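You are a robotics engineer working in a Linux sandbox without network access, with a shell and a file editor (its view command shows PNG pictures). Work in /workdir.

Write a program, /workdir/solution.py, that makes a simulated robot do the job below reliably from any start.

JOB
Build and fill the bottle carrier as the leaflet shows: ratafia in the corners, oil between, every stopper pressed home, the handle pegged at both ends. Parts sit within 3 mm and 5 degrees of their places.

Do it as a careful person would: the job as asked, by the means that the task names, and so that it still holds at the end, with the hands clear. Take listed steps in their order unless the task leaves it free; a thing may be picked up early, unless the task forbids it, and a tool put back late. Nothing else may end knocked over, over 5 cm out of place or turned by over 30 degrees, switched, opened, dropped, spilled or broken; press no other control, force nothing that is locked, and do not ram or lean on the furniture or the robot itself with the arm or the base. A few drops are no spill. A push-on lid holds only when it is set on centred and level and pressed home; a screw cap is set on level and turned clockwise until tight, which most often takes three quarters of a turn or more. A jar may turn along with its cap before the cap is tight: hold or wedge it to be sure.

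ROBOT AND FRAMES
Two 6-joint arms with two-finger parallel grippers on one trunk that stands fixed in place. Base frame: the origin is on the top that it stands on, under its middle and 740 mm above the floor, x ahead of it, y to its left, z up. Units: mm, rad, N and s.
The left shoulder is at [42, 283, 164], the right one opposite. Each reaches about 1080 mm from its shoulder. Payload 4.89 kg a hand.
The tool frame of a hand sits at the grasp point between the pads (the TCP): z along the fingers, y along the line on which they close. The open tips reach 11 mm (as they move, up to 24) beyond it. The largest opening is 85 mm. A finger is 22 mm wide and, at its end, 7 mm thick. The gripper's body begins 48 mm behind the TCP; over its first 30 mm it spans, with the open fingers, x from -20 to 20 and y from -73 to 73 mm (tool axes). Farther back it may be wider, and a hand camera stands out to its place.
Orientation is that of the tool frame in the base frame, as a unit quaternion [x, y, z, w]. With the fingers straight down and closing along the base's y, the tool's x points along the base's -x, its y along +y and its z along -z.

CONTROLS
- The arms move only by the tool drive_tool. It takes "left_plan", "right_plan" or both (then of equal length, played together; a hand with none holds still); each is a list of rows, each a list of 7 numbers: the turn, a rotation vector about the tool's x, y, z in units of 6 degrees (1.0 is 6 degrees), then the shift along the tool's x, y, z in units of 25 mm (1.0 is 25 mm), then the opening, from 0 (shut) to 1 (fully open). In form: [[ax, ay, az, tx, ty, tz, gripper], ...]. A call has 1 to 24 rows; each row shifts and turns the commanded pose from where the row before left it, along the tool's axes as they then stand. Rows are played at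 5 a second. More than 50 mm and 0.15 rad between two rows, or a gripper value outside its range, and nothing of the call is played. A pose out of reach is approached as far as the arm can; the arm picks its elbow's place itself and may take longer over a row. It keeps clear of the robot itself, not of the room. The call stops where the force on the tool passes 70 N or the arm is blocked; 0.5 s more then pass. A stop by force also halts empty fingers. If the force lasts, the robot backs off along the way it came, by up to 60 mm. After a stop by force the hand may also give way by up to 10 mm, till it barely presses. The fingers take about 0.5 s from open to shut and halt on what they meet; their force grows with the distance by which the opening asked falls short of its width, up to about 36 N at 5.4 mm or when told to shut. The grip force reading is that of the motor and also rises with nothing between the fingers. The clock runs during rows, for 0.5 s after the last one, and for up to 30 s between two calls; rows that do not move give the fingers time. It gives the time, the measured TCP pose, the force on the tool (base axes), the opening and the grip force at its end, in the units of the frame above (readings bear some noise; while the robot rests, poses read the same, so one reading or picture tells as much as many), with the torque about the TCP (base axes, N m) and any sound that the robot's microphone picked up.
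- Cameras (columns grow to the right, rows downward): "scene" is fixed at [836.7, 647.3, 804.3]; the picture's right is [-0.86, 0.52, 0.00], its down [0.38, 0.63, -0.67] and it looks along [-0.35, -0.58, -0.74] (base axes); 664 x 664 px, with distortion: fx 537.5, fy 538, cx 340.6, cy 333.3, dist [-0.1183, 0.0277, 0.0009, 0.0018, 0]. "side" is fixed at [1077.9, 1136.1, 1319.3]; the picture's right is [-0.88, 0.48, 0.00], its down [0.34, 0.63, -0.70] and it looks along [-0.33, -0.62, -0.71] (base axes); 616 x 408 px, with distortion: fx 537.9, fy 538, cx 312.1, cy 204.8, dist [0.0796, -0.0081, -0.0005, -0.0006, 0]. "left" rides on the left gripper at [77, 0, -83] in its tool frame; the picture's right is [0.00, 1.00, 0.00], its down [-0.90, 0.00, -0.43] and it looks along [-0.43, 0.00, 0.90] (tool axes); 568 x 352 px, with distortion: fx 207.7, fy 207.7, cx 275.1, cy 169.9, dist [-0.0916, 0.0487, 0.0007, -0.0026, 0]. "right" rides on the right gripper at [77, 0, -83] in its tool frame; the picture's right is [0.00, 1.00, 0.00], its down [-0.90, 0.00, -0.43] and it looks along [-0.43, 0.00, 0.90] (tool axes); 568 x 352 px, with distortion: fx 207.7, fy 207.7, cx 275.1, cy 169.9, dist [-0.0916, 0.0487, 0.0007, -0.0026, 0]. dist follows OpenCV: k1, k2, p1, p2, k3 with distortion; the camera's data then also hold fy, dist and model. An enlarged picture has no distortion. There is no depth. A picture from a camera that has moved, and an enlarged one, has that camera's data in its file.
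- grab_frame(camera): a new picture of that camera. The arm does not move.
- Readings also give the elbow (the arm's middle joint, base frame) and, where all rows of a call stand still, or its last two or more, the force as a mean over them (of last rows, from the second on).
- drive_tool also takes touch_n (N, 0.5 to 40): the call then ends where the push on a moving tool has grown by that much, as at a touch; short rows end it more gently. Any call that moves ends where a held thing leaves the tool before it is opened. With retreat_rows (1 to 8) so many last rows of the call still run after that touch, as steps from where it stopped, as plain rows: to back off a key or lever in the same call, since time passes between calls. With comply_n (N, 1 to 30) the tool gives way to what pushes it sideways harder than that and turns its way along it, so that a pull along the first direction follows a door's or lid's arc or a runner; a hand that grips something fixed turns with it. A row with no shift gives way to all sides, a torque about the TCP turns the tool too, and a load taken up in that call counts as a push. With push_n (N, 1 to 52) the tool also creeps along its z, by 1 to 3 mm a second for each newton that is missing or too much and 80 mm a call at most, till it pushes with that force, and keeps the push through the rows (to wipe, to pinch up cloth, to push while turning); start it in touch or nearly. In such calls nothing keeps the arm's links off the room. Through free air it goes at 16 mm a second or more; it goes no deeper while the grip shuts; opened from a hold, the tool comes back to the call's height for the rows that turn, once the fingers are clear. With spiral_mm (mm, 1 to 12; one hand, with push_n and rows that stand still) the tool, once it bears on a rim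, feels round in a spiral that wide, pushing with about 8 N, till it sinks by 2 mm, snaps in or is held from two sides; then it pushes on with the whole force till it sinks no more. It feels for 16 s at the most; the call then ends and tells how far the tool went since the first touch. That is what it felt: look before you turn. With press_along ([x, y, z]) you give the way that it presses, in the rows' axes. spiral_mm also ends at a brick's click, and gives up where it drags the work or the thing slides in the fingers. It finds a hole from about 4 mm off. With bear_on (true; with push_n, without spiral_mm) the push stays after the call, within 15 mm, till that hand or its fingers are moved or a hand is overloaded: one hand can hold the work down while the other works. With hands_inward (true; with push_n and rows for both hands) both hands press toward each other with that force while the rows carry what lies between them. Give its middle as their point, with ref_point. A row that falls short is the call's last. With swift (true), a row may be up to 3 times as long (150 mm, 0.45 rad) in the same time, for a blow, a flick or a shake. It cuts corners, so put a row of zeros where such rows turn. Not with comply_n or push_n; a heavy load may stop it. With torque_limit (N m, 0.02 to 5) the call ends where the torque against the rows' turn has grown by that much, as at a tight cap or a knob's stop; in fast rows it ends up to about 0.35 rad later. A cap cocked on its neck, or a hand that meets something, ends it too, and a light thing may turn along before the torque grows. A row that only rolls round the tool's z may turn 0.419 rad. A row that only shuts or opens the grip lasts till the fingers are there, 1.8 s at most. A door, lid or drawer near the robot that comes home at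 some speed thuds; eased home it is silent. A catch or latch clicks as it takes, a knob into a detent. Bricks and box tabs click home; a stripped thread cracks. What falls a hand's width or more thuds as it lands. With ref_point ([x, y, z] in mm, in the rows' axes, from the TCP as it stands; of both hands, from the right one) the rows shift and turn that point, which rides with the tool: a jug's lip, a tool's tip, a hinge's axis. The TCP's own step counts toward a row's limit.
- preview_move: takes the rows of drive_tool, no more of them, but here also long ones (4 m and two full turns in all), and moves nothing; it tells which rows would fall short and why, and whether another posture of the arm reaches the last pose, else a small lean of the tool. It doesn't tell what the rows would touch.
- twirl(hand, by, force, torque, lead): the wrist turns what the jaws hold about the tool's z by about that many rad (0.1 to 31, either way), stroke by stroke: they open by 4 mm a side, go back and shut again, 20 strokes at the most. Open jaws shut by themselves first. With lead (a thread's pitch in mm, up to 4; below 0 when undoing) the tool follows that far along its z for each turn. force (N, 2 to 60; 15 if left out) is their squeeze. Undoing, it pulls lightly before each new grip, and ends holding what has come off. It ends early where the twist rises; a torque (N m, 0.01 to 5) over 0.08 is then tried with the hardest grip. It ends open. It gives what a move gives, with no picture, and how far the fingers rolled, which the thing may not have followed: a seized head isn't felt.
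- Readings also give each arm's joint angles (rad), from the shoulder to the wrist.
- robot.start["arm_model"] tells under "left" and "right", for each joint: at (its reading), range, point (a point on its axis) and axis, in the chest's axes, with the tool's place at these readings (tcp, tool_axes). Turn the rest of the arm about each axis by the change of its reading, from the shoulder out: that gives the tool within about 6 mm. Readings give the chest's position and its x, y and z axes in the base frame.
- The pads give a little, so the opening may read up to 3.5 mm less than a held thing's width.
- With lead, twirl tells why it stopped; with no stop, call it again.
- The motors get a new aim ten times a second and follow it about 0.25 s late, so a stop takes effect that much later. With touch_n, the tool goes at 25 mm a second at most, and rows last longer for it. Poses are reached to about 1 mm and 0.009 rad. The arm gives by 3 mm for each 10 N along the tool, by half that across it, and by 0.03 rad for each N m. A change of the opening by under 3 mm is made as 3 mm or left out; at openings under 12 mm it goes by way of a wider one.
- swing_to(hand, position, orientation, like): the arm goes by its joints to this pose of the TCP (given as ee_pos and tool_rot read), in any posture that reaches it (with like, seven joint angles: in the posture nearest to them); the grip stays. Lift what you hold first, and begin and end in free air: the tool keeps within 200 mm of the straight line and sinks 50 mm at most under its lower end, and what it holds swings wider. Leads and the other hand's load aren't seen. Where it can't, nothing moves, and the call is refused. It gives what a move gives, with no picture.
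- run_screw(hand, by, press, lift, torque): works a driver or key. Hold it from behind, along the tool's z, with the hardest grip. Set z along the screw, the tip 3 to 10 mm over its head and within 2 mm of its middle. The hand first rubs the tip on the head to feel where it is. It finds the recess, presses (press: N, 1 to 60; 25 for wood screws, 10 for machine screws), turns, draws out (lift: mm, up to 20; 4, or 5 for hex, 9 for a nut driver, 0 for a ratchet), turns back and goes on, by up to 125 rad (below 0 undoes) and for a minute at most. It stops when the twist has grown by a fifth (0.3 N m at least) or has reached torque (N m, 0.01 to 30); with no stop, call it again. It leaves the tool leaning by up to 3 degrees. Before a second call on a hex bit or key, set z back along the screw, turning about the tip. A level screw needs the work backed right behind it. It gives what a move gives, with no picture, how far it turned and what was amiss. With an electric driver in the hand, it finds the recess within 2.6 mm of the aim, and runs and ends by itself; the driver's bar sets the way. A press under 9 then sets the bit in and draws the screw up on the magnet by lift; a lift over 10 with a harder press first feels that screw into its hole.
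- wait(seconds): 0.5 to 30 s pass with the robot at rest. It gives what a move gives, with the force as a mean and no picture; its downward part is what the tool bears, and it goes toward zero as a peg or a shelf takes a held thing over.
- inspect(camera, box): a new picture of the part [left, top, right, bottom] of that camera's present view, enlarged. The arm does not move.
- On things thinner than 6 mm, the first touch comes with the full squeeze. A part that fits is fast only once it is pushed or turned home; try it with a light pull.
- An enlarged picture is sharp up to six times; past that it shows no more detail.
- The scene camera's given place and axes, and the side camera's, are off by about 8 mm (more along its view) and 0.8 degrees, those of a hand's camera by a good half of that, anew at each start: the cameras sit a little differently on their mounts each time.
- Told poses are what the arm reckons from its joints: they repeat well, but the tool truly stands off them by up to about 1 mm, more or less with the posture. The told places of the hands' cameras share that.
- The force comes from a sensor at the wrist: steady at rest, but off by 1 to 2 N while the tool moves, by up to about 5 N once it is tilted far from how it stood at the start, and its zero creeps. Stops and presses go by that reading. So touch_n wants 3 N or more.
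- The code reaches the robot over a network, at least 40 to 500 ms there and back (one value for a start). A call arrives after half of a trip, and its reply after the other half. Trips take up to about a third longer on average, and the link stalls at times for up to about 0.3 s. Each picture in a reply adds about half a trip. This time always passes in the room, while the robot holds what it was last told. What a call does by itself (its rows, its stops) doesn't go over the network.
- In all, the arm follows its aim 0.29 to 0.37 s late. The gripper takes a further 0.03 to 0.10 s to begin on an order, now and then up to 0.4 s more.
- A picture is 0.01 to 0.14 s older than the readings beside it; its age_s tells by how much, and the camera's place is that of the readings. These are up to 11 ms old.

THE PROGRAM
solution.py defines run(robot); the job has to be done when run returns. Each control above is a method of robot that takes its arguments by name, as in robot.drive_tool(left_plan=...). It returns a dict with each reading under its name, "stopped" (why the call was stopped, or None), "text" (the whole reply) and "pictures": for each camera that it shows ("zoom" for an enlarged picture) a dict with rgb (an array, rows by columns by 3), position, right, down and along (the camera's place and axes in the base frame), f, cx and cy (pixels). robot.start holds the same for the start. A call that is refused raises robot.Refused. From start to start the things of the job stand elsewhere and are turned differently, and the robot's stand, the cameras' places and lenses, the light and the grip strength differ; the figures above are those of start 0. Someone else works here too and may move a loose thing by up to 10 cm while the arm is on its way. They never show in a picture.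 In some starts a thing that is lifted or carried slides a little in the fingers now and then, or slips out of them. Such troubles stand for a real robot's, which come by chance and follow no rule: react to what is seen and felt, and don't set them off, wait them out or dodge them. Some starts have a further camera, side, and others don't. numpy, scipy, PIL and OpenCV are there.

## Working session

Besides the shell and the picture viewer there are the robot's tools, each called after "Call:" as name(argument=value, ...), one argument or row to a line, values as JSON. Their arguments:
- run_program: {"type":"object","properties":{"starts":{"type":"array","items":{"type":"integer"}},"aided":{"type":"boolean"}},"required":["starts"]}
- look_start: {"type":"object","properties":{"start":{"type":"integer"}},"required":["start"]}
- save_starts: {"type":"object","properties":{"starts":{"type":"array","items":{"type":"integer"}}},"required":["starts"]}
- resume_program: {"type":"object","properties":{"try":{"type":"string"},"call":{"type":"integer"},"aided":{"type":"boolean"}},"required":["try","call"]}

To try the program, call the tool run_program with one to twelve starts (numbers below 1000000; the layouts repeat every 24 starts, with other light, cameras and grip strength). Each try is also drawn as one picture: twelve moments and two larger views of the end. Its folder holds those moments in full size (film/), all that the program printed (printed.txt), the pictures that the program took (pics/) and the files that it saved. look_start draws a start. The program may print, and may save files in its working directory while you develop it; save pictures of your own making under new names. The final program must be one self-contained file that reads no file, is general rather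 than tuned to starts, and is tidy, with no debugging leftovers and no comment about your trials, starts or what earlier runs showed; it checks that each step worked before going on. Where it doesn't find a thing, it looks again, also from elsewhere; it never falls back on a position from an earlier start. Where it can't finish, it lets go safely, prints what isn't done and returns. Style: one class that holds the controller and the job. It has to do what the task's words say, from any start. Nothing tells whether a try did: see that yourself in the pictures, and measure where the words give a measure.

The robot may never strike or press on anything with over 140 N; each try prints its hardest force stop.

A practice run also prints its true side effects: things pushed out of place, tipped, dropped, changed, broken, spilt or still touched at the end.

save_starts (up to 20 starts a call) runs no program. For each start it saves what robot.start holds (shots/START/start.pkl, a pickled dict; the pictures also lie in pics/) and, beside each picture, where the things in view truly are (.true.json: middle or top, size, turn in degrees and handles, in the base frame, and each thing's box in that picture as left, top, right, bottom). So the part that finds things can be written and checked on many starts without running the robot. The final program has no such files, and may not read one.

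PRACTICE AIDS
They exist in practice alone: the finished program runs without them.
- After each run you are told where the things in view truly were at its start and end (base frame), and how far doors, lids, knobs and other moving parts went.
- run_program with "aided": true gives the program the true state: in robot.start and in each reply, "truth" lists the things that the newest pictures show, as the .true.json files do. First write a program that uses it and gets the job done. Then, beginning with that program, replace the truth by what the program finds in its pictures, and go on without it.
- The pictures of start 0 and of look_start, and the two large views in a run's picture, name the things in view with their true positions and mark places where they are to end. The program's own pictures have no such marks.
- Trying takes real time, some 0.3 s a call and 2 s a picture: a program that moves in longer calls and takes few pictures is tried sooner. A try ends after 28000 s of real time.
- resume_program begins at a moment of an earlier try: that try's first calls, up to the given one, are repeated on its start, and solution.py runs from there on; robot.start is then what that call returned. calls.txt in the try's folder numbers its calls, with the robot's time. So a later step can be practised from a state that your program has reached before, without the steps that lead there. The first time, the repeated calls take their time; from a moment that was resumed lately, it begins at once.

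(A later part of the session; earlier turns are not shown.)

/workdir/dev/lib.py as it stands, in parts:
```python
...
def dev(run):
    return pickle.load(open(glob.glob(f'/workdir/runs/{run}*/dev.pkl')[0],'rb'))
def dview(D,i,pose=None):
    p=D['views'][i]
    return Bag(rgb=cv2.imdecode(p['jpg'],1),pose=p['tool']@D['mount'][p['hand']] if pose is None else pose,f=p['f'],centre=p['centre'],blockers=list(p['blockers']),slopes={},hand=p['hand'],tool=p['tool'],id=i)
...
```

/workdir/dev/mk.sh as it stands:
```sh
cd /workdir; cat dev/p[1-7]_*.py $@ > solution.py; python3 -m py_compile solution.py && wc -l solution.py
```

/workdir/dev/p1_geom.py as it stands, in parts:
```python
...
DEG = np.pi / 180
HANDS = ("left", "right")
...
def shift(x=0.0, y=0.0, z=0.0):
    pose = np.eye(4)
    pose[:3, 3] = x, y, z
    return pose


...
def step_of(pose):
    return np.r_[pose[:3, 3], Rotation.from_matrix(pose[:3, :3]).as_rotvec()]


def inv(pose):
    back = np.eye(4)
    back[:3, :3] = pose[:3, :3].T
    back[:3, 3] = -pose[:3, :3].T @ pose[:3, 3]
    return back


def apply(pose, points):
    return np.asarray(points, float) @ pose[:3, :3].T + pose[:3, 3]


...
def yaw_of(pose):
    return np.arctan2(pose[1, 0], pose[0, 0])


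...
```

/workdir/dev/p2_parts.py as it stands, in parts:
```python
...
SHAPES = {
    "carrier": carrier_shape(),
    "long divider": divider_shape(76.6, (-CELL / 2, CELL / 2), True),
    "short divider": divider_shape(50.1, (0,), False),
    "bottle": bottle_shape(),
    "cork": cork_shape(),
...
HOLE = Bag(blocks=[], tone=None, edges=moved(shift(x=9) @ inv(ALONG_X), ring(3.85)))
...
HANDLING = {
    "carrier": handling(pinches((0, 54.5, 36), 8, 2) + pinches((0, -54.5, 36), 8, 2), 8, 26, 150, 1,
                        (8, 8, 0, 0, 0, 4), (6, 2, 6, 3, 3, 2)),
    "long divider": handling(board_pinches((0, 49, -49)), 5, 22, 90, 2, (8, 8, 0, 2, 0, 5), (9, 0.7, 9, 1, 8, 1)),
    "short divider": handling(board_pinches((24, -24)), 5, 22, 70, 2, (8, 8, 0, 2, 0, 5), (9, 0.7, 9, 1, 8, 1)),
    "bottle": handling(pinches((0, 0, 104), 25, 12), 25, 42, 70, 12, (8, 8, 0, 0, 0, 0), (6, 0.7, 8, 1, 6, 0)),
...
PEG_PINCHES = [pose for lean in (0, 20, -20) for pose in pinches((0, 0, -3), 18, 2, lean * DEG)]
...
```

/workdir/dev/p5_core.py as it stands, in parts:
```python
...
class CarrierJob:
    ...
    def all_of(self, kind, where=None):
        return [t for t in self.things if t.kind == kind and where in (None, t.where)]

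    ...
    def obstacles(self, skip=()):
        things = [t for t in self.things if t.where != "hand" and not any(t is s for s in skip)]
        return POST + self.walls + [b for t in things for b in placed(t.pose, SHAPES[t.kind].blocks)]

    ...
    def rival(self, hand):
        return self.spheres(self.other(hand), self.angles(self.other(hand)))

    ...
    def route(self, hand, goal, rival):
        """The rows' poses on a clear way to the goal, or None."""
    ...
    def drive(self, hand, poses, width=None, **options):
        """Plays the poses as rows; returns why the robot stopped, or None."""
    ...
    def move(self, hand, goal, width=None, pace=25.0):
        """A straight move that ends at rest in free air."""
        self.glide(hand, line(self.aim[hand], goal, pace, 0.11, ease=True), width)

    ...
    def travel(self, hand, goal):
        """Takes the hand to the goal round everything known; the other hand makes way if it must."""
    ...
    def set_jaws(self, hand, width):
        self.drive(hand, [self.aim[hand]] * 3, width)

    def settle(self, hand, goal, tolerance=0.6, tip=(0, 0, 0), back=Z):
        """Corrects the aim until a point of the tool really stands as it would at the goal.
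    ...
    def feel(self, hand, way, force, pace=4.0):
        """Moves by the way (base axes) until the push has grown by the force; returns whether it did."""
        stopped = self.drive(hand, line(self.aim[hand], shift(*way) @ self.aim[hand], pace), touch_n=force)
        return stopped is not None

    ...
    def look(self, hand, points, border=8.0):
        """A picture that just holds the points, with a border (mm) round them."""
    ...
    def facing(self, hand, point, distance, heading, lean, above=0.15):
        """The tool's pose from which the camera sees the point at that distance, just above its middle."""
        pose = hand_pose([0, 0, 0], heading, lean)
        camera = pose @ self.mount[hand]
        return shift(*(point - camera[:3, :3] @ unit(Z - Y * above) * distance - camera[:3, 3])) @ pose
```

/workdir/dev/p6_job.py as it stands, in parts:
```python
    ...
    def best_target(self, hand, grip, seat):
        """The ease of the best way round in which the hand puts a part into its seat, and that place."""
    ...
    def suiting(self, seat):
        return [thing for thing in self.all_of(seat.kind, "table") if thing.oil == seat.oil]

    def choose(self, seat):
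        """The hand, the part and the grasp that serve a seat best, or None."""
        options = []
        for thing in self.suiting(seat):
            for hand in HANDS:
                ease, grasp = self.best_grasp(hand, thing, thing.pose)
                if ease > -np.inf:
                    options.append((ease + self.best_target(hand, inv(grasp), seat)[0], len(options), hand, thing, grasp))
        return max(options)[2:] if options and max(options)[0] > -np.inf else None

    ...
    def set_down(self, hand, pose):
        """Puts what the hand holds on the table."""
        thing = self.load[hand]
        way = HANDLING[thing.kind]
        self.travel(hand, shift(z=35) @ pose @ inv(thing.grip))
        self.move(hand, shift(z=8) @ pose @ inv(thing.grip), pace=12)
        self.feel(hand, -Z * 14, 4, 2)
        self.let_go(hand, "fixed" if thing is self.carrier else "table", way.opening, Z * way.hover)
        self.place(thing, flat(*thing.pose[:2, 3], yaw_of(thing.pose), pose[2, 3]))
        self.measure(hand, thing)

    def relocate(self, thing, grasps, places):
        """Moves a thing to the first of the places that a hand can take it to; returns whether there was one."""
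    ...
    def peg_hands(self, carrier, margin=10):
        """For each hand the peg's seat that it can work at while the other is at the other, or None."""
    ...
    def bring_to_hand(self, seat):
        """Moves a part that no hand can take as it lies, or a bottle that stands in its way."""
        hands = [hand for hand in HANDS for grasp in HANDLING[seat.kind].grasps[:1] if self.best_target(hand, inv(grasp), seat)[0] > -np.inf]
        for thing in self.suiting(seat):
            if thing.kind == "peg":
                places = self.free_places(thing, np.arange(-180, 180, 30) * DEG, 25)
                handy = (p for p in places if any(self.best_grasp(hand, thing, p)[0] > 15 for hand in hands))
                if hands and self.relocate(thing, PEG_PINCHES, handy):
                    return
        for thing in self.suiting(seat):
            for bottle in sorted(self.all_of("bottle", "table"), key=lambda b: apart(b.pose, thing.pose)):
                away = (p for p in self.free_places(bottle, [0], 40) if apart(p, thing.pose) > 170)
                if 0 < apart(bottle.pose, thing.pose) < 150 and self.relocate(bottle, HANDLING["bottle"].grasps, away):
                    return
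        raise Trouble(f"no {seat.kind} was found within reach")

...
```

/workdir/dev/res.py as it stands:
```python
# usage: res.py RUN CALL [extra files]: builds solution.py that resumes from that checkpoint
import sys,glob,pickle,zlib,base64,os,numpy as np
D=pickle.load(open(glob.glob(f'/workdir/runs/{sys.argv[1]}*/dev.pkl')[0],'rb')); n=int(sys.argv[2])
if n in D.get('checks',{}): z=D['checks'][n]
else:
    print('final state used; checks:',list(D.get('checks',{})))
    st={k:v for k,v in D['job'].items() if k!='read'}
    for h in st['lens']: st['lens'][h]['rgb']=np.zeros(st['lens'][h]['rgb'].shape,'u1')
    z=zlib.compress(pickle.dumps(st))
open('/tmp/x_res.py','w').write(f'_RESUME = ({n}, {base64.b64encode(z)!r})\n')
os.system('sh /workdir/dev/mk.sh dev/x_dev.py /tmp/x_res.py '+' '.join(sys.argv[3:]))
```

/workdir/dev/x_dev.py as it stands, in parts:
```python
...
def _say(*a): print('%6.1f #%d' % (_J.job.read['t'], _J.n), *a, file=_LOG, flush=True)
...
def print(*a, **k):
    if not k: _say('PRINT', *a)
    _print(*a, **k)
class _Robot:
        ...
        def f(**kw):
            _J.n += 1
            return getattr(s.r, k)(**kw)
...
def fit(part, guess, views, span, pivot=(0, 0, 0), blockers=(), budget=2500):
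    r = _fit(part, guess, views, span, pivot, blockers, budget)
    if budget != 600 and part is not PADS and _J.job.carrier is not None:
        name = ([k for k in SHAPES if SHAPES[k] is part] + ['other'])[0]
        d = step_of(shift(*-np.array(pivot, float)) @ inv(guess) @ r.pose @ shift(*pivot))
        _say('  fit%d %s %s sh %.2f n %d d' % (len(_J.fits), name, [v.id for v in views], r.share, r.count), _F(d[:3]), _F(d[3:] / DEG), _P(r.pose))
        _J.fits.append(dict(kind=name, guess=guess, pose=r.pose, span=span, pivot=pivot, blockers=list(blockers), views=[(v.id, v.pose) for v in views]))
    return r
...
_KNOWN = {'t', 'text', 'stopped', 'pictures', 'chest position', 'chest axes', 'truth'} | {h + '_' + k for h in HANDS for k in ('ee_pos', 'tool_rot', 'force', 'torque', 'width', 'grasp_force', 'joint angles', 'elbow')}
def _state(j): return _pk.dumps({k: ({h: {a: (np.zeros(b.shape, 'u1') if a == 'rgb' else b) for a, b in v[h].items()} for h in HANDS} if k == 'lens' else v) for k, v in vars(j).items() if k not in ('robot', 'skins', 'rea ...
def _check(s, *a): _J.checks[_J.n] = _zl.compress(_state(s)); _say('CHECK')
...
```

```bash
cd /workdir && tail -60 runs/021_start3/log.txt | cut -c1-220; ls runs/021_start3 runs/021_start3/film | head -40
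```

```text
 998.9 #445 CHECK
 998.9 #445 PICK left peg (614.6 34.8 9.0|89.8 t0.0) heading 90 cpu 1
1000.7 #446   drive left {} w 32 -> 30.4 (436.5 39.1 259.8|92.4 t0.2) F [-0.5 1.4 -0.6]  
1017.5 #451   fit0 peg [0] sh 0.91 n 117 d [-0.4 0.3 0.0] [0.0 0.0 0.6] (614.3 34.4 9.0|90.4 t0.0)
1022.1 #453   settle  [-0.38 -0.15 -0.54] [0.10 0.00 0.12]
1024.6 #454   drive left {'touch_n': 6} w None -> 30.4 (614.3 20.5 27.2|-89.4 t24.0) F [0.9 0.9 -0.4]  
1024.6 #454   settle  [-0.41 -0.15 -0.86] [0.10 0.00 0.12]
1026.3 #455   drive left {} w 0 -> 18.0 (614.3 20.5 27.3|-89.4 t24.0) F [0.9 1.2 -0.7]  
1028.7 #456 CHECK
1039.0 #459   fit1 carrier [1] sh 0.95 n 263 d [-0.0 -0.1 0.0] [0.0 0.0 -0.0] (436.9 37.9 0.0|92.3 t0.0)
1042.7 #461   fit2 peg [2] sh 0.95 n 41 d [-0.0 0.1 -0.1] [-0.0 -0.4 0.4] (431.3 182.5 36.5|-87.4 t0.4)
1042.7 #461   fit3 other [2] sh 0.79 n 30 d [0.6 -0.1 0.0] [0.0 0.0 0.0] (432.6 146.0 36.0|-87.7 t0.0)
1045.4 #462   settle  [-0.08 0.11 0.27] [-0.14 -0.08 -0.02]
1047.6 #463   drive left {'touch_n': 4} w None -> 18.0 (431.3 176.4 54.3|92.0 t23.5) F [-1.7 2.2 -0.1]  
1050.2 #464   drive left {'touch_n': 6} w None -> 18.0 (432.3 160.3 54.6|92.0 t23.5) F [-1.5 2.9 -0.1] stopped in row 8 (left hand): TOUC 
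1050.2 #464   slide_in True short 0.57
1052.0 #465   drive left {} w 30 -> 29.9 (432.3 160.5 54.6|92.0 t23.5) F [-1.6 3.1 -0.2]  
1054.1 #466 CHECK
1054.1 #466 PICK left peg (560.0 101.3 9.0|95.5 t0.0) heading 96 cpu 2
1055.8 #467   drive left {} w 32 -> 32.8 (430.6 185.6 64.4|92.0 t23.5) F [-1.4 2.2 0.0]  
1065.9 #470   fit4 peg [3] sh 0.92 n 119 d [-0.5 0.4 0.0] [0.0 0.0 0.4] (559.6 100.8 9.0|96.0 t0.0)
1068.8 #471   settle  [0.33 0.45 0.13] [-0.10 -0.14 0.00]
1071.1 #472   drive left {'touch_n': 6} w None -> 32.8 (561.8 87.5 28.7|-84.0 t24.0) F [0.9 1.4 -0.7]  
1072.9 #473   settle  [0.04 0.01 0.37] [-0.10 -0.14 0.00]
1074.9 #474   drive left {} w 0 -> 18.0 (561.1 86.8 28.4|-84.0 t23.9) F [0.8 1.2 -0.1]  
1077.3 #475 CHECK
1079.7 #476 PRINT Trouble: no clear way for the left hand
1079.7 #476 CHECK
1094.1 #479   drive right {} w 85.0 -> 85.2 (439.0 -280.3 429.6|60.0 t0.3) F [-0.7 -0.7 -1.5]  
1099.4 #481   drive right {} w 85.0 -> 85.2 (439.0 -280.1 429.3|179.9 t0.2) F [-0.5 -0.3 -0.5]  
1104.7 #483   drive right {} w 85.0 -> 85.2 (438.9 -280.0 429.6|-60.3 t0.2) F [-1.1 -0.5 -0.4]  
1108.7 #485   drive right {} w 85.0 -> 85.2 (439.7 -130.4 429.8|-1.1 t0.1) F [-1.1 -0.5 -0.9]  
1114.0 #487   drive right {} w 85.0 -> 85.2 (439.8 -130.6 429.4|-119.7 t0.0) F [-1.5 -1.0 -1.1]  
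1119.5 #489   drive right {} w 85.0 -> 85.2 (440.0 -129.9 429.6|119.9 t0.2) F [-0.3 -1.1 -1.1]  
1123.4 #491 STOCK True leafle(297.6 -59.5 0.0|6.9 t0.0) carrie(436.9 37.3 0.0|92.3 t0.0)
1123.4 #491 CHECK
1127.9 #492 PRINT Trouble: no clear way for the left hand
1127.9 #492 CHECK
1134.7 #494   drive right {} w 85.0 -> 85.2 (440.2 -280.0 429.8|60.1 t0.4) F [-1.0 -0.7 -0.7]  
1140.1 #496   drive right {} w 85.0 -> 85.2 (440.1 -279.8 430.3|180.0 t0.2) F [-1.0 0.0 -0.8]  
1145.4 #498   drive right {} w 85.0 -> 85.2 (440.2 -279.7 429.9|-60.0 t0.1) F [-1.1 -0.5 0.1]  
1149.3 #500   drive right {} w 85.0 -> 85.2 (440.0 -130.4 429.9|-1.3 t0.2) F [-0.9 -0.6 -0.5]  
1154.8 #502   drive right {} w 85.0 -> 85.2 (440.4 -130.3 429.6|-120.3 t0.3) F [-1.0 -1.2 -0.3]  
1160.1 #504   drive right {} w 85.0 -> 85.2 (440.3 -130.0 429.6|119.9 t0.1) F [-0.7 -0.3 -0.9]  
1164.0 #506 STOCK True leafle(297.4 -59.6 0.0|6.9 t0.0) carrie(436.9 37.3 0.0|92.3 t0.0)
1164.0 #506 CHECK
1168.6 #507 PRINT Trouble: no clear way for the left hand
1168.6 #507 CHECK
1175.4 #509   drive right {} w 85.0 -> 85.2 (439.9 -279.6 429.6|60.1 t0.1) F [-0.8 -0.6 -0.1]  
1180.8 #511   drive right {} w 85.0 -> 85.2 (440.2 -280.0 429.9|179.8 t0.2) F [-1.0 -0.4 -0.2]  
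1186.1 #513   drive right {} w 85.0 -> 85.2 (440.4 -279.8 429.5|-60.1 t0.1) F [-0.5 -1.0 -0.7]  
1190.0 #515   drive right {} w 85.0 -> 85.2 (439.7 -129.9 429.9|-1.3 t0.1) F [-0.9 -1.1 -0.6]  
1195.3 #517   drive right {} w 85.0 -> 85.2 (439.7 -130.1 429.5|-119.7 t0.1) F [-1.0 -0.7 -0.6]  
1200.7 #519   drive right {} w 85.0 -> 85.2 (439.7 -130.3 429.8|119.9 t0.2) F [-0.9 -0.4 -0.3]  
1204.6 #521 STOCK True leafle(297.5 -59.6 0.0|6.9 t0.0) carrie(436.9 37.3 0.0|92.3 t0.0)
1204.6 #521 CHECK
1210.2 #522 PRINT Trouble: no clear way for the left hand
1210.2 #522 CHECK
runs/021_start3:
calls.txt
dev.pkl
film
film.png
log.txt
pics
printed.txt
solution.py

runs/021_start3/film:
00_996s.png
01_996s.png
02_1050s.png
03_1050s.png
04_1050s.png
05_1109s.png
06_1109s.png
07_1169s.png
08_1169s.png
09_1169s.png
10_1214s.png
11_1214s.png
```

View /workdir/start0/pics/000_scene.png

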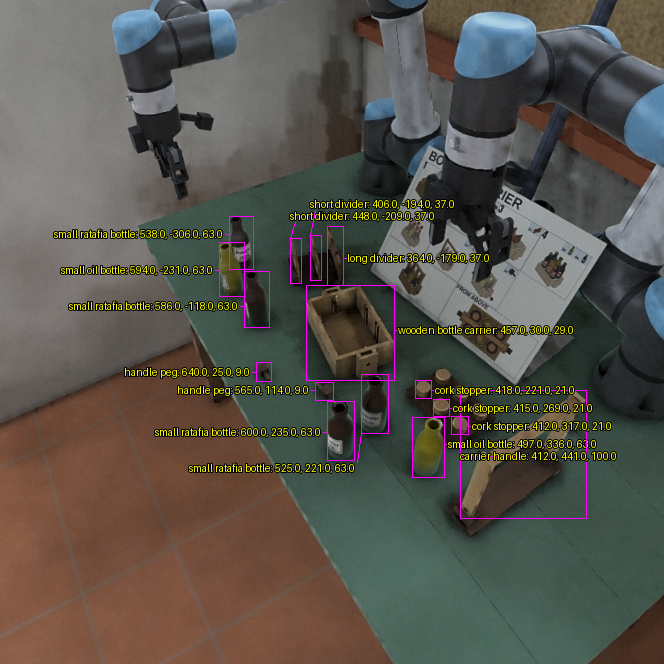

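```bash
cd /workdir && python3 - <<'E'
import re
p='dev/p6_job.py'; s=open(p).read()
s=s.replace('''    def choose(self, seat):
        """The hand, the part and the grasp that serve a seat best, or None."""
        options = []
        for thing in self.suiting(seat):
            for hand in HANDS:
''','''    def hands_for(self, seat):
        """The hands that may fill a seat: a peg goes to the one that has room to work at its end."""
        ends = self.peg_hands(self.carrier.pose, 4) if seat.kind == "peg" else None
        return [hand for hand in HANDS if not ends or ends[hand] is seat]

    def choose(self, seat):
        """The hand, the part and the grasp that serve a seat best, or None."""
        options = []
        for hand in self.hands_for(seat):
            for thing in self.suiting(seat):
''')
s=s.replace('''        hands = [hand for hand in HANDS for grasp in HANDLING[seat.kind].grasps[:1] if self.best_target(hand, inv(grasp), seat)[0] > -np.inf]
''','''        hands = self.hands_for(seat)
''')
s=s.replace("if hands and self.relocate(thing, PEG_PINCHES, handy):","if self.relocate(thing, PEG_PINCHES, handy):")
s=s.replace('''        self.move(hand, shift(z=8) @ pose @ inv(thing.grip), pace=12)
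        self.feel(hand, -Z * 14, 4, 2)
''','''        self.settle(hand, shift(z=35) @ pose @ inv(thing.grip))
        self.feel(hand, -Z * 41, 4, 3)
''')
open(p,'w').write(s)
E
python3 dev/res.py 021 466
```

```text
1679 solution.py
```

Call:
resume_program(
  try="021_start3",
  call=466,
)

```text
start 3: the program ran to its end; ended at 1321 s after 99 calls; force stops 0; side effects: none; picture: runs/022_start3/film.png
truly, at the start (base frame, mm): wooden bottle carrier middle [438.0, 37.0, 29.0], turned 93.0 degrees; long divider middle [365.0, -185.0, 37.0], turned 83.0 degrees; short divider middle [454.0, -196.0, 37.0], turned 83.0 degrees; short divider middle [410.0, -190.0, 37.0], turned 83.0 degrees; small ratafia bottle middle [584.0, -93.0, 63.0], turned -86.0 degrees; small oil bottle middle [519.0, -201.0, 63.0], turned 101.0 degrees; small ratafia bottle middle [532.0, -291.0, 63.0], turned 94.0 degrees; small ratafia bottle middle [498.0, 220.0, 63.0], turned 105.0 degrees; small oil bottle middle [480.0, 348.0, 63.0], turned 89.0 degrees; small ratafia bottle middle [611.0, 246.0, 63.0], turned 83.0 degrees; carrier handle middle [464.0, 475.0, 100.0], turned 178.0 degrees; handle peg middle [615.0, 45.0, 9.0], turned -90.0 degrees; handle peg middle [559.0, 111.0, 9.0], turned -84.0 degrees; cork stopper middle [368.0, 191.0, 21.0], turned 75.0 degrees; cork stopper middle [381.0, 237.0, 21.0], turned 75.0 degrees; cork stopper middle [393.0, 284.0, 21.0], turned 75.0 degrees
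truly, at the end (base frame, mm): wooden bottle carrier middle [438.0, 38.0, 29.0], turned 93.0 degrees; long divider middle [438.0, 38.0, 31.0], turned 93.0 degrees; short divider middle [439.0, 11.0, 31.0], turned 3.0 degrees; short divider middle [436.0, 65.0, 31.0], turned -177.0 degrees; small ratafia bottle middle [468.0, -16.0, 69.0], turned -143.0 degrees; small oil bottle middle [465.0, 40.0, 69.0], turned 134.0 degrees; small ratafia bottle middle [415.0, -16.0, 69.0], turned 157.0 degrees; small ratafia bottle middle [463.0, 93.0, 69.0], turned 108.0 degrees; small oil bottle middle [413.0, 35.0, 69.0], turned 61.0 degrees; small ratafia bottle middle [411.0, 89.0, 69.0], turned 25.0 degrees; carrier handle middle [438.0, 38.0, 100.0], turned 93.0 degrees; handle peg middle [434.0, 137.0, 35.0], turned 93.0 degrees; handle peg middle [442.0, -61.0, 35.0], turned -87.0 degrees; cork stopper middle [415.0, -16.0, 132.0], turned 70.0 degrees; cork stopper middle [463.0, 93.0, 132.0], turned -58.0 degrees; cork stopper middle [413.0, 35.0, 132.0], turned 142.0 degrees
Trouble: the fingers did not close on the peg
gap 218.02892342168454
gap 217.7878678553229
gap 217.74272755256328
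```

```bash
cd /workdir && grep -v "w 85.0" runs/022_start3/log.txt | cut -c1-220
```

```text
1054.1 #466 CHECK
1054.1 #466 PICK left peg (560.0 101.3 9.0|95.5 t0.0) heading -84 cpu 2
1056.7 #467   drive left {} w 32 -> 32.8 (430.8 185.6 64.4|92.0 t23.5) F [-1.3 2.2 0.0]  
1062.0 #469   fit0 peg [0] sh 0.96 n 137 d [-0.5 -0.1 0.0] [0.0 0.0 0.6] (560.1 100.7 9.0|96.2 t0.0)
1064.9 #470   settle  [-0.35 -0.10 0.45] [-0.08 -0.09 0.15]
1067.3 #471   drive left {'touch_n': 6} w None -> 32.8 (560.3 101.4 30.2|96.3 t0.1) F [-0.6 2.2 -0.3]  
1067.3 #471   settle  [-0.63 -0.23 -0.05] [-0.08 -0.09 0.15]
1069.1 #472   drive left {} w 0 -> 18.0 (560.4 101.4 30.3|96.3 t0.1) F [-0.6 2.0 -0.2]  
1071.5 #473 CHECK
1076.2 #475   settle  [-0.16 -0.29 0.50] [0.02 -0.02 0.21]
1079.9 #476   drive left {'touch_n': 4} w None -> 18.0 (560.4 101.7 30.2|125.9 t0.1) F [-0.1 1.4 0.4] stopped in row 14 (left hand): TOU 
1081.7 #477   drive left {} w 32 -> 32.0 (560.4 101.8 30.2|125.9 t0.1) F [-0.6 1.3 -0.3]  
1084.2 #479   fit1 peg [1] sh 0.92 n 131 d [0.5 0.2 0.0] [0.0 0.0 0.7] (560.3 101.5 9.0|126.4 t0.0)
1084.2 #479 PICK right peg (560.3 101.5 9.0|126.4 t0.0) heading 126 cpu 2
1087.0 #480   drive right {} w 32 -> 32.5 (439.2 -279.9 430.1|179.8 t0.4) F [-0.9 -0.5 -0.7]  
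1099.0 #484   fit2 peg [2] sh 0.72 n 93 d [0.5 0.3 0.0] [0.0 0.0 -1.1] (559.7 101.7 9.0|125.3 t0.0)
1103.6 #486   settle  [-0.34 0.20 0.10] [0.06 0.17 0.17]
1105.9 #487   drive right {'touch_n': 6} w None -> 32.5 (568.1 90.3 27.4|-54.5 t24.2) F [-1.3 -1.3 -2.1]  
1105.9 #487   settle  [-0.56 0.26 -0.57] [0.06 0.17 0.17]
1107.7 #488   drive right {} w 0 -> 0.0 (568.0 90.2 27.3|-55.1 t24.2) F [-1.3 -1.8 -2.7]  
1109.5 #489   drive right {} w 32 -> 32.0 (568.0 90.2 27.3|-55.1 t24.2) F [-1.1 -1.6 -2.2]  
1109.5 #489 PRINT Trouble: the fingers did not close on the peg
1109.5 #489 CHECK
1189.6 #518 STOCK True leafle(297.5 -59.8 0.0|6.9 t0.0) carrie(436.9 37.3 0.0|92.3 t0.0) peg(602.9 23.3 9.0|125.5 t0.0)
1189.6 #518 CHECK
1189.6 #518 PICK left peg (602.9 23.3 9.0|125.5 t0.0) heading -54 cpu 11
1198.7 #519   drive left {} w 32 -> 32.0 (440.0 280.8 430.1|179.9 t0.3) F [-0.4 0.9 -0.4]  
1203.3 #521   fit3 peg [15] sh 0.79 n 112 d [-0.7 0.3 0.0] [0.0 0.0 0.2] (603.1 22.6 9.0|125.7 t0.0)
1208.0 #523   settle  [-0.43 0.38 -0.25] [-0.10 0.05 -0.13]
1210.3 #524   drive left {'touch_n': 6} w None -> 32.0 (602.2 22.7 29.9|125.6 t0.1) F [-0.9 1.1 -0.4]  
1212.1 #525   settle  [-0.05 -0.33 -0.14] [-0.10 0.05 -0.13]
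1214.3 #526   drive left {} w 0 -> 18.0 (603.3 22.8 30.2|125.6 t0.1) F [0.0 0.6 -0.3]  
1216.7 #527 CHECK
1221.4 #529   settle  [-0.18 -0.04 -0.00] [-0.06 -0.06 -0.12]
1225.0 #530   drive left {'touch_n': 4} w None -> 18.0 (602.8 23.5 30.3|95.3 t0.2) F [-0.8 1.0 0.8] stopped in row 14 (left hand): TOU 
1226.8 #531   drive left {} w 32 -> 32.0 (602.8 23.5 30.3|95.3 t0.2) F [-1.2 1.5 0.4]  
1229.4 #533   fit4 peg [16] sh 0.89 n 126 d [-0.2 -0.2 0.0] [0.0 0.0 -0.0] (603.0 23.3 9.0|95.4 t0.0)
1229.4 #533 PICK right peg (603.0 23.3 9.0|95.4 t0.0) heading 95 cpu 12
1232.1 #534   drive right {} w 32 -> 31.6 (439.2 -279.8 429.2|179.9 t0.1) F [-0.4 0.4 0.0]  
1243.2 #537   fit5 peg [17] sh 0.97 n 124 d [0.9 0.1 0.0] [0.0 0.0 -0.2] (602.8 24.2 9.0|95.2 t0.0)
1246.0 #538   settle  [0.05 0.04 0.14] [0.15 -0.23 0.01]
1248.3 #539   drive right {'touch_n': 6} w None -> 31.6 (604.0 9.9 27.0|-84.8 t23.8) F [-2.4 -1.5 -1.6]  
1248.3 #539   settle  [-0.92 -0.10 -0.85] [0.15 -0.23 0.01]
1250.1 #540   drive right {} w 0 -> 18.0 (604.0 9.9 27.0|-84.8 t23.8) F [-2.0 -1.6 -1.3]  
1252.5 #541 CHECK
1257.6 #543   fit6 carrier [18] sh 0.82 n 258 d [-0.2 0.1 0.0] [0.0 0.0 -0.3] (436.8 37.2 0.0|92.0 t0.0)
1261.3 #545   fit7 peg [19] sh 0.80 n 33 d [-0.0 0.0 -0.5] [0.0 0.1 0.2] (442.2 -107.3 35.0|92.3 t0.2)
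1261.3 #545   fit8 other [19] sh 0.61 n 28 d [1.7 0.2 0.0] [0.0 0.0 0.0] (440.4 -69.7 36.0|92.0 t0.0)
1265.9 #547   settle  [-0.37 -0.01 0.22] [-0.05 0.17 -0.12]
1268.1 #548   drive right {'touch_n': 4} w None -> 18.0 (441.6 -100.1 54.1|-88.2 t24.0) F [-2.1 -2.0 -1.7]  
1270.7 #549   drive right {'touch_n': 6} w None -> 18.0 (441.4 -85.4 54.1|-88.2 t24.0) F [-1.2 -2.6 -1.3] stopped in row 8 (right hand): TOU 
1270.7 #549   slide_in True short 1.28
1272.4 #550   drive right {} w 30 -> 29.9 (441.3 -85.5 54.0|-88.3 t24.0) F [-1.3 -2.6 -1.3]  
1274.6 #551 CHECK
1276.4 #552   drive left {} w 0 -> 0.0 (439.1 279.2 430.0|180.0 t0.3) F [-0.7 0.5 -0.5]  
1284.1 #554   drive right {} w 0 -> 0.0 (442.2 -110.4 64.6|-88.3 t24.0) F [-2.0 -1.4 -1.9]  
1290.0 #556   drive left {'touch_n': 3.5} w None -> 0.0 (432.3 174.8 55.4|92.0 t23.8) F [-2.7 2.0 -0.4] stopped in row 15 (left hand): TOU 
1293.3 #557   drive right {'touch_n': 3.5} w None -> 0.0 (440.9 -100.4 56.1|-88.3 t24.0) F [-1.2 -3.1 -1.2] stopped in row 12 (right hand): TO 
1293.3 #557 PRINT gap 218.02892342168454
1296.5 #558   drive left {'touch_n': 34} w None -> 0.0 (432.9 165.6 56.1|92.2 t23.0) F [-1.7 2.3 0.2] stopped in row 12 (left hand): TOU 
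1296.5 #558 PRINT gap 217.7878678553229
1299.8 #559   drive right {'touch_n': 34} w None -> 0.0 (443.4 -98.9 56.8|-88.8 t21.1) F [-2.1 -2.9 -1.4] stopped in row 12 (right hand): TO 
1299.8 #559 PRINT gap 217.74272755256328
1304.2 #561 CHECK
```

View /workdir/runs/022_start3/film.png

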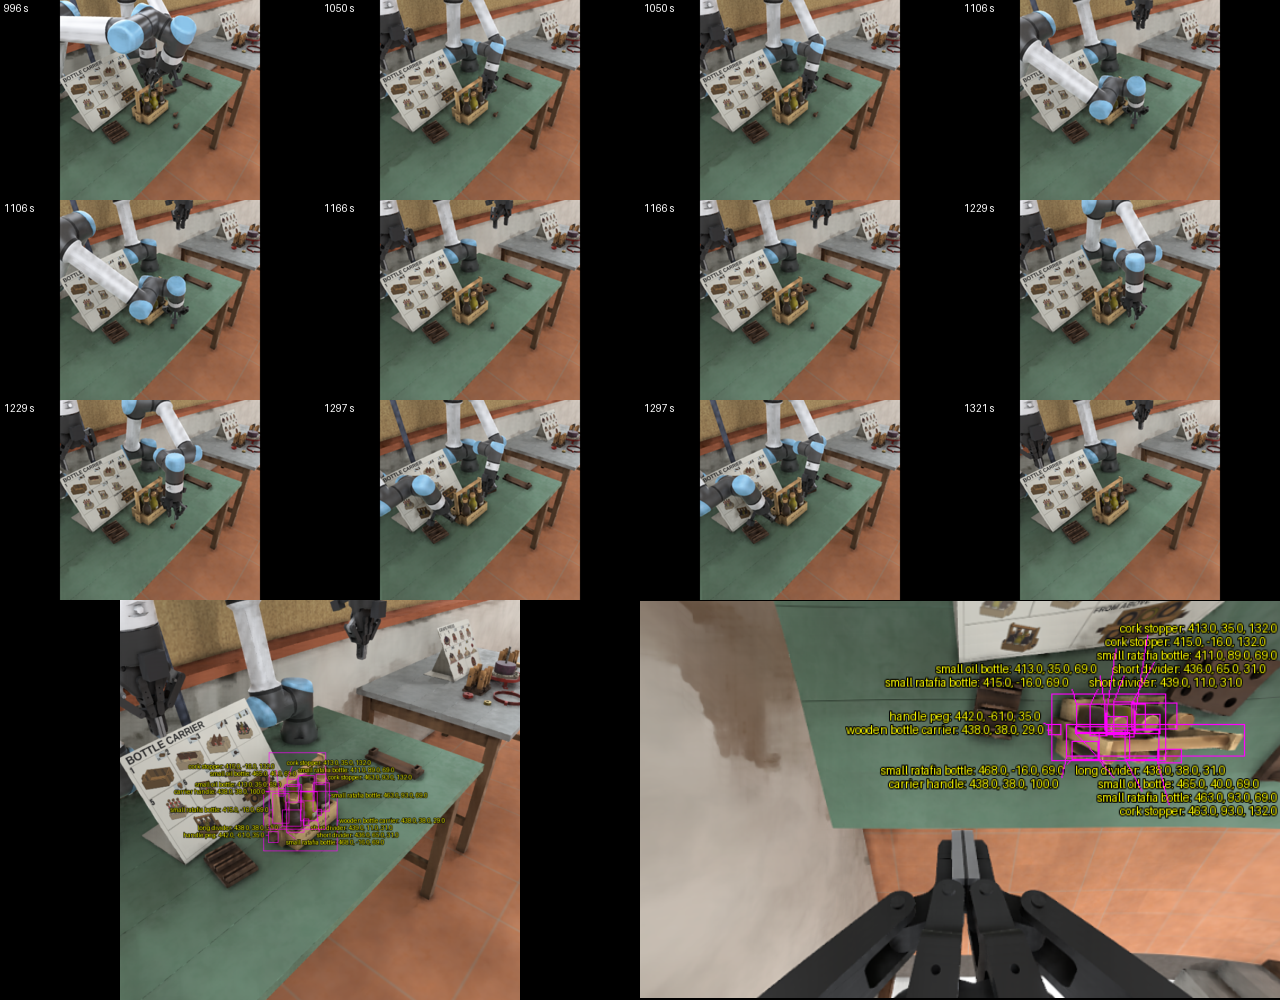

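```bash
cd /workdir && cat > /tmp/x_p.py <<'E'
def _patch(j):
    def work():
        ends = j.peg_hands(j.carrier.pose, 4)
        for hand, seat in ends.items():
            j.move(hand, shift(z=60) @ j.aim[hand])
            j.set_jaws(hand, 60)
        for hand, seat in ends.items():
            place = j.carrier.pose @ seat.pose
            h = yaw_of(place)
            for dh, lean, dist in ((0, 25, 260),(90, 0, 200), (-90, 0, 200), (60, 10, 200), (-60, 10, 200)):
                pose = j.facing(hand, apply(place, X * 9), dist, h + dh * DEG, lean * DEG)
                if j.route(hand, pose, j.rival(hand)):
                    j.travel(hand, pose)
                    v = j.look(hand, apply(place, SHAPES['peg'].skin), 12)
                    _say('view', v.id, hand, dh)
                    r = fit(SHAPES['peg'], place, [v], [3, 3, 1, 0, 0, 0], blockers=j.obstacles(skip=j.all_of('peg')))
            j.set_jaws(hand, 32)
            g = place @ HANDLING['peg'].grasps[0]
            j.travel(hand, place @ shift(-25, 0, 10) @ HANDLING['peg'].grasps[0])
            j.move(hand, g, pace=8); j.settle(hand, g)
            j.set_jaws(hand, 0)
            for k in range(6):
                j.drive(hand, [shift(*-place[:3, 0] * 1.5) @ j.aim[hand]] * 4, touch_n=15)
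                _say(j.read['text'][:300].replace('\n', ' '))
            j.set_jaws(hand, 32)
            j.move(hand, shift(*-place[:3, 0] * 25 + Z * 60) @ j.aim[hand])
    j.work = work
E
python3 dev/res.py 022 561 /tmp/x_p.py; sed -n '550,562p' runs/022_start3/calls.txt | cut -c1-300
```

```text
1706 solution.py
550 1272.4 s drive_tool
551 1274.6 s drive_tool
552 1276.4 s drive_tool
553 1282.3 s drive_tool
554 1284.1 s drive_tool
555 1286.2 s drive_tool
556 1290.0 s drive_tool
557 1293.3 s drive_tool
558 1296.5 s drive_tool
559 1299.8 s drive_tool
560 1301.9 s drive_tool
561 1304.2 s drive_tool
562 1308.0 s drive_tool
```

Call:
resume_program(
  try="022_start3",
  call=561,
)

```text
start 3: the program crashed; ended at 1365 s after 32 calls; force stops 0; side effects: none; picture: runs/023_start3/film.png
truly, at the start (base frame, mm): wooden bottle carrier middle [438.0, 37.0, 29.0], turned 93.0 degrees; long divider middle [365.0, -185.0, 37.0], turned 83.0 degrees; short divider middle [454.0, -196.0, 37.0], turned 83.0 degrees; short divider middle [410.0, -190.0, 37.0], turned 83.0 degrees; small ratafia bottle middle [584.0, -93.0, 63.0], turned -86.0 degrees; small oil bottle middle [519.0, -201.0, 63.0], turned 101.0 degrees; small ratafia bottle middle [532.0, -291.0, 63.0], turned 94.0 degrees; small ratafia bottle middle [498.0, 220.0, 63.0], turned 105.0 degrees; small oil bottle middle [480.0, 348.0, 63.0], turned 89.0 degrees; small ratafia bottle middle [611.0, 246.0, 63.0], turned 83.0 degrees; carrier handle middle [464.0, 475.0, 100.0], turned 178.0 degrees; handle peg middle [615.0, 45.0, 9.0], turned -90.0 degrees; handle peg middle [559.0, 111.0, 9.0], turned -84.0 degrees; cork stopper middle [368.0, 191.0, 21.0], turned 75.0 degrees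; cork stopper middle [381.0, 237.0, 21.0], turned 75.0 degrees; cork stopper middle [393.0, 284.0, 21.0], turned 75.0 degrees
truly, at the end (base frame, mm): wooden bottle carrier middle [438.0, 38.0, 29.0], turned 92.0 degrees; long divider middle [438.0, 38.0, 31.0], turned 92.0 degrees; short divider middle [439.0, 11.0, 31.0], turned 2.0 degrees; short divider middle [436.0, 65.0, 31.0], turned -178.0 degrees; small ratafia bottle middle [467.0, -16.0, 69.0], turned -143.0 degrees; small oil bottle middle [465.0, 40.0, 69.0], turned 133.0 degrees; small ratafia bottle middle [415.0, -16.0, 69.0], turned 157.0 degrees; small ratafia bottle middle [463.0, 92.0, 69.0], turned 108.0 degrees; small oil bottle middle [413.0, 35.0, 69.0], turned 61.0 degrees; small ratafia bottle middle [410.0, 89.0, 69.0], turned 25.0 degrees; carrier handle middle [438.0, 38.0, 100.0], turned 92.0 degrees; handle peg middle [433.0, 147.0, 34.0], turned 92.0 degrees; handle peg middle [441.0, -70.0, 34.0], turned -89.0 degrees; cork stopper middle [415.0, -16.0, 132.0], turned 70.0 degrees; cork stopper middle [463.0, 92.0, 132.0], turned -59.0 degrees; cork stopper middle [413.0, 35.0, 132.0], turned 141.0 degrees
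Traceback (most recent call last):
  File "solution.py", line 1678, in run
    _pk.dump(dict(checks=_J.checks, fits=_J.fits, views=_J.views, things=j.things, mount=j.mount, table=j.table, job={k: v for k, v in vars(j).items() if k not in ('robot', 'skins', 'lift_hands', 'survey')}), open('dev.pkl', 'wb'))
    ~~~~~~~~^^^^^^^^^^^^^^^^^^^^^^^^^^^^^^^^^^^^^^^^^^^^^^^^^^^^^^^^^^^^^^^^^^^^^^^^^^^^^^^^^^^^^^^^^^^^^^^^^^^^^^^^^^^^^^^^^^^^^^^^^^^^^^^^^^^^^^^^^^^^^^^^^^^^^^^^^^^^^^^^^^^^^^^^^^^^^^^^^^^^^^^^^^^^^^^^^^^^^^^^^^^^^^^^^^^^^^^^^^^
AttributeError: Can't get local object '_patch.<locals>.work'
```

```bash
cd /workdir && sed -i "s/if k not in ('robot', 'skins', 'lift_hands', 'survey')/if k not in ('robot', 'skins', 'lift_hands', 'survey', 'work')/; s/if k not in ('robot', 'skins', 'read', 'lift_hands', 'survey')/if k not in ('robot', 'skins', 'read', 'lift_hands', 'survey', 'work')/" dev/x_dev.py; cut -c1-330 runs/023_start3/log.txt; ls runs/023_start3/pics
```

```text
1308.6 #563   drive left {} w 60 -> 60.4 (432.2 188.1 117.0|91.9 t22.6) F [-1.9 1.6 -0.8]  
1312.9 #565   drive right {} w 60 -> 60.4 (443.3 -113.9 116.9|-88.7 t21.0) F [-2.5 -1.2 -1.3]  
1315.2 #567 view 0 left 0
1315.2 #567   fit0 peg [0] sh 0.82 n 74 d [-0.2 1.0 0.0] [0.0 0.0 0.0] (433.8 147.8 36.0|-88.0 t0.0)
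1317.6 #568   drive left {} w 32 -> 32.5 (432.4 211.7 188.3|92.2 t25.0) F [-2.0 2.1 -0.2]  
1322.6 #570   settle  [-0.14 -0.28 0.45] [-0.11 0.00 -0.07]
1324.3 #571   drive left {} w 0 -> 18.4 (432.5 161.7 55.4|91.9 t23.8) F [-2.0 2.3 0.3]  
1326.1 #572   drive left {'touch_n': 15} w None -> 18.4 (432.6 163.0 55.7|91.9 t23.8) F [-2.3 2.4 -0.1]  
1326.1 #572 t: 1326.1 left_ee_pos: [432.6, 163.0, 55.7] left_tool_rot: [0.681, 0.703, -0.145, 0.147] left_force: [-2.3, 2.4, -0.1] left_mean force: [-2.51, 2.35, -0.15] left_torque: [-0.34, -0.26, 0.12] left_width: 18.4 left_grasp_force: 32.6 left_joint angles: [0.066, 0.106, 0.0, 2.393, 2.539, 1.157, -1.463] l
1327.8 #573   drive left {'touch_n': 15} w None -> 18.0 (432.6 164.3 55.4|91.9 t23.8) F [-1.9 2.3 -0.2]  
1327.8 #573 t: 1327.8 left_ee_pos: [432.6, 164.3, 55.4] left_tool_rot: [0.681, 0.703, -0.145, 0.147] left_force: [-1.9, 2.3, -0.2] left_mean force: [-1.94, 2.08, -0.1] left_torque: [-0.33, -0.22, 0.11] left_width: 18.0 left_grasp_force: 32.8 left_joint angles: [0.063, 0.105, 0.0, 2.395, 2.538, 1.157, -1.466] le
1329.6 #574   drive left {'touch_n': 15} w None -> 18.0 (432.5 165.8 55.6|91.9 t23.8) F [-1.8 1.6 -0.5]  
1329.6 #574 t: 1329.6 left_ee_pos: [432.5, 165.8, 55.6] left_tool_rot: [0.681, 0.703, -0.145, 0.147] left_force: [-1.8, 1.6, -0.5] left_mean force: [-1.94, 1.64, -0.42] left_torque: [-0.26, -0.2, 0.1] left_width: 18.0 left_grasp_force: 32.5 left_joint angles: [0.059, 0.103, 0.0, 2.395, 2.536, 1.157, -1.47] left
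1331.4 #575   drive left {'touch_n': 15} w None -> 18.0 (432.9 167.2 55.4|91.9 t23.8) F [-2.0 1.6 -0.6]  
1331.4 #575 t: 1331.4 left_ee_pos: [432.9, 167.2, 55.4] left_tool_rot: [0.681, 0.703, -0.145, 0.147] left_force: [-2.0, 1.6, -0.6] left_mean force: [-2.02, 1.49, -0.43] left_torque: [-0.27, -0.23, 0.1] left_width: 18.0 left_grasp_force: 32.7 left_joint angles: [0.056, 0.101, 0.0, 2.396, 2.534, 1.155, -1.475] le
1333.1 #576   drive left {'touch_n': 15} w None -> 18.0 (432.9 168.7 55.6|91.9 t23.8) F [-2.2 1.8 0.2]  
1333.1 #576 t: 1333.1 left_ee_pos: [432.9, 168.7, 55.6] left_tool_rot: [0.681, 0.703, -0.145, 0.147] left_force: [-2.2, 1.8, 0.2] left_mean force: [-2.08, 1.91, 0.28] left_torque: [-0.25, -0.27, 0.12] left_width: 18.0 left_grasp_force: 32.5 left_joint angles: [0.052, 0.099, 0.0, 2.398, 2.532, 1.155, -1.478] lef
1334.9 #577   drive left {'touch_n': 15} w None -> 18.0 (432.3 171.2 55.6|91.9 t23.8) F [-2.1 1.6 0.2]  
1334.9 #577 t: 1334.9 left_ee_pos: [432.3, 171.2, 55.6] left_tool_rot: [0.681, 0.703, -0.145, 0.147] left_force: [-2.1, 1.6, 0.2] left_mean force: [-2.12, 1.38, 0.28] left_torque: [-0.22, -0.25, 0.12] left_width: 18.0 left_grasp_force: 32.8 left_joint angles: [0.045, 0.096, 0.0, 2.402, 2.529, 1.155, -1.485] lef
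1336.7 #578   drive left {} w 32 -> 32.0 (432.3 171.2 55.6|91.9 t23.8) F [-1.9 1.2 0.1]  
1341.3 #581 view 1 right 0
1341.3 #581   fit1 peg [1] sh 0.86 n 77 d [-1.6 -2.3 -0.3] [0.0 0.0 0.0] (442.7 -71.3 35.7|92.0 t0.0)
1343.7 #582   drive right {} w 32 -> 32.5 (436.2 -125.3 188.4|-87.8 t24.9) F [-1.8 -1.5 -1.4]  
1348.6 #584   settle  [0.10 0.44 -0.21] [0.00 0.08 0.07]
1350.4 #585   drive right {} w 0 -> 18.0 (441.7 -83.5 55.1|-88.1 t24.1) F [0.2 -2.4 -1.2]  
1352.2 #586   drive right {'touch_n': 15} w None -> 18.0 (441.5 -84.9 55.0|-88.1 t24.1) F [1.1 -1.1 -0.7]  
1352.2 #586 t: 1352.2 left_ee_pos: [431.5, 195.1, 114.8] left_tool_rot: [0.681, 0.703, -0.145, 0.147] left_force: [-1.9, 1.0, -0.3] left_mean force: [-2.12, 1.12, -0.33] left_torque: [-0.18, -0.22, 0.09] left_width: 32.0 left_grasp_force: 0.1 left_joint angles: [-0.019, -0.08, 0.0, 2.349, 2.272, 1.155, -1.557] 
1353.9 #587   drive right {'touch_n': 15} w None -> 18.0 (441.7 -86.7 54.7|-88.1 t24.1) F [1.2 -2.0 -0.8]  
1353.9 #587 t: 1353.9 left_ee_pos: [431.5, 195.1, 114.8] left_tool_rot: [0.681, 0.703, -0.145, 0.147] left_force: [-1.9, 0.9, -0.2] left_mean force: [-2.14, 1.11, -0.27] left_torque: [-0.15, -0.22, 0.09] left_width: 32.0 left_grasp_force: 0.1 left_joint angles: [-0.019, -0.08, 0.0, 2.349, 2.272, 1.155, -1.557] 
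1355.7 #588   drive right {'touch_n': 15} w None -> 18.0 (441.7 -87.9 54.8|-88.1 t24.1) F [-0.2 -2.0 -1.0]  
1355.7 #588 t: 1355.7 left_ee_pos: [431.5, 195.1, 114.9] left_tool_rot: [0.681, 0.703, -0.145, 0.147] left_force: [-2.3, 1.0, -0.2] left_mean force: [-2.13, 1.08, -0.32] left_torque: [-0.16, -0.27, 0.12] left_width: 32.0 left_grasp_force: 0.0 left_joint angles: [-0.019, -0.08, 0.0, 2.349, 2.272, 1.155, -1.557] 
1357.5 #589   drive right {'touch_n': 15} w None -> 18.0 (441.8 -89.6 54.9|-88.0 t24.1) F [0.3 -0.9 -1.3]  
1357.5 #589 t: 1357.5 left_ee_pos: [431.5, 195.0, 114.8] left_tool_rot: [0.681, 0.703, -0.145, 0.147] left_force: [-1.9, 0.9, -0.3] left_mean force: [-2.12, 1.08, -0.25] left_torque: [-0.16, -0.22, 0.1] left_width: 32.0 left_grasp_force: 0.0 left_joint angles: [-0.019, -0.08, 0.0, 2.349, 2.272, 1.155, -1.557] l
1359.3 #590   drive right {'touch_n': 15} w None -> 18.0 (441.9 -91.0 54.9|-88.1 t24.1) F [-0.1 -1.4 -1.3]  
1359.3 #590 t: 1359.3 left_ee_pos: [431.5, 195.1, 114.8] left_tool_rot: [0.681, 0.703, -0.145, 0.147] left_force: [-2.3, 0.9, -0.3] left_mean force: [-2.08, 1.03, -0.26] left_torque: [-0.16, -0.27, 0.11] left_width: 32.0 left_grasp_force: 0.0 left_joint angles: [-0.019, -0.08, 0.0, 2.349, 2.272, 1.155, -1.557] 
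1361.0 #591   drive right {'touch_n': 15} w None -> 18.0 (441.8 -92.6 54.7|-88.1 t24.1) F [-0.4 -0.9 -1.0]  
1361.0 #591 t: 1361.0 left_ee_pos: [431.5, 195.1, 114.8] left_tool_rot: [0.681, 0.703, -0.145, 0.147] left_force: [-2.3, 0.9, -0.5] left_mean force: [-2.16, 1.03, -0.33] left_torque: [-0.18, -0.26, 0.11] left_width: 32.0 left_grasp_force: 0.1 left_joint angles: [-0.019, -0.08, 0.0, 2.349, 2.272, 1.155, -1.557] 
1362.8 #592   drive right {} w 32 -> 32.0 (441.0 -93.4 54.8|-88.0 t24.2) F [-1.9 -1.4 -1.1]  
630_zoom.json
630_zoom.png
644_zoom.json
644_zoom.png
```

```bash
cd /workdir && python3 - <<'E'
import cv2,numpy as np
a=[cv2.imread(f'runs/023_start3/pics/{n}_zoom.png') for n in (630,644)]
print([x.shape for x in a])
cv2.imwrite('/tmp/m.png',np.hstack([cv2.resize((255*(x/255.)**.6).astype('u1'),None,fx=1.3,fy=1.3) for x in a]))
E
```

```text
[(351, 568, 3), (351, 568, 3)]
```

View /tmp/m.png

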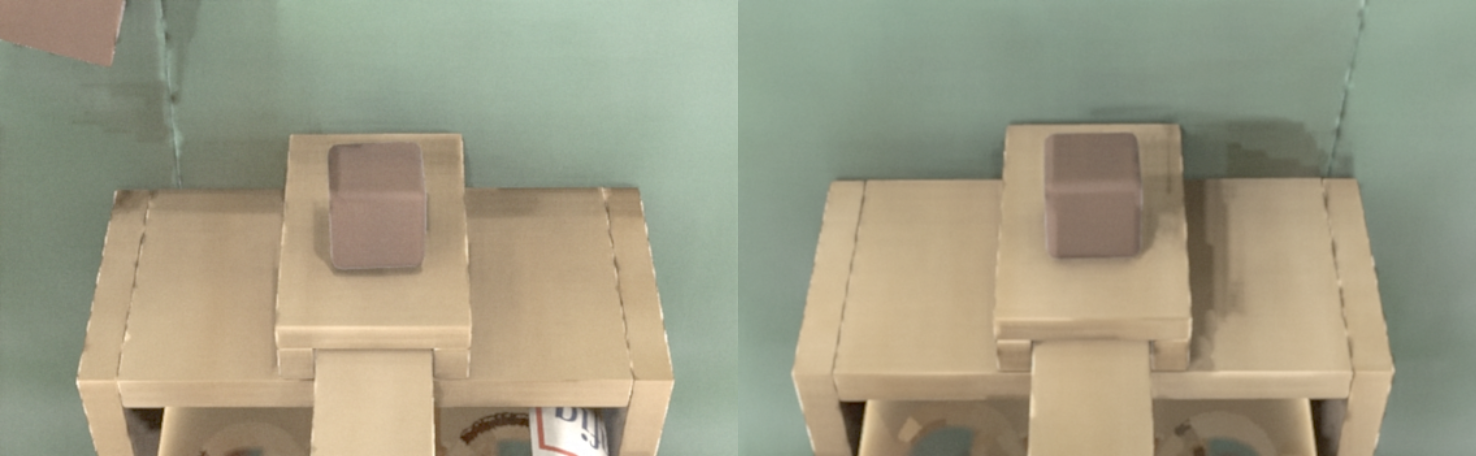

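```bash
cd /workdir && cat > /tmp/t2.py <<'E'
exec(open('/workdir/dev/lib.py').read())
for run,k in (('021',3),('022',8)):
    D=dev(run); f=D['fits'][k]; v=dview(D,*f['views'][0])
    for span in ([2,3,0,0,0,0],[0,3,2.5,0,0,0]):
        r=fit(HOLE,f['guess'],[v],span,blockers=f['blockers'])
        print(run,span,np.round(step_of(inv(f['guess'])@r.pose)[:3],2),r.share,r.count)
E
python3 /tmp/t2.py
```

```text
021 [2, 3, 0, 0, 0, 0] [ 0.57 -0.05  0.  ] 0.7894736842105263 30
021 [0, 3, 2.5, 0, 0, 0] [-0.   -0.05  0.21] 0.7368421052631579 28
022 [2, 3, 0, 0, 0, 0] [1.72 0.19 0.  ] 0.6304347826086957 29
022 [0, 3, 2.5, 0, 0, 0] [0.   0.08 0.57] 0.5777777777777777 26
```

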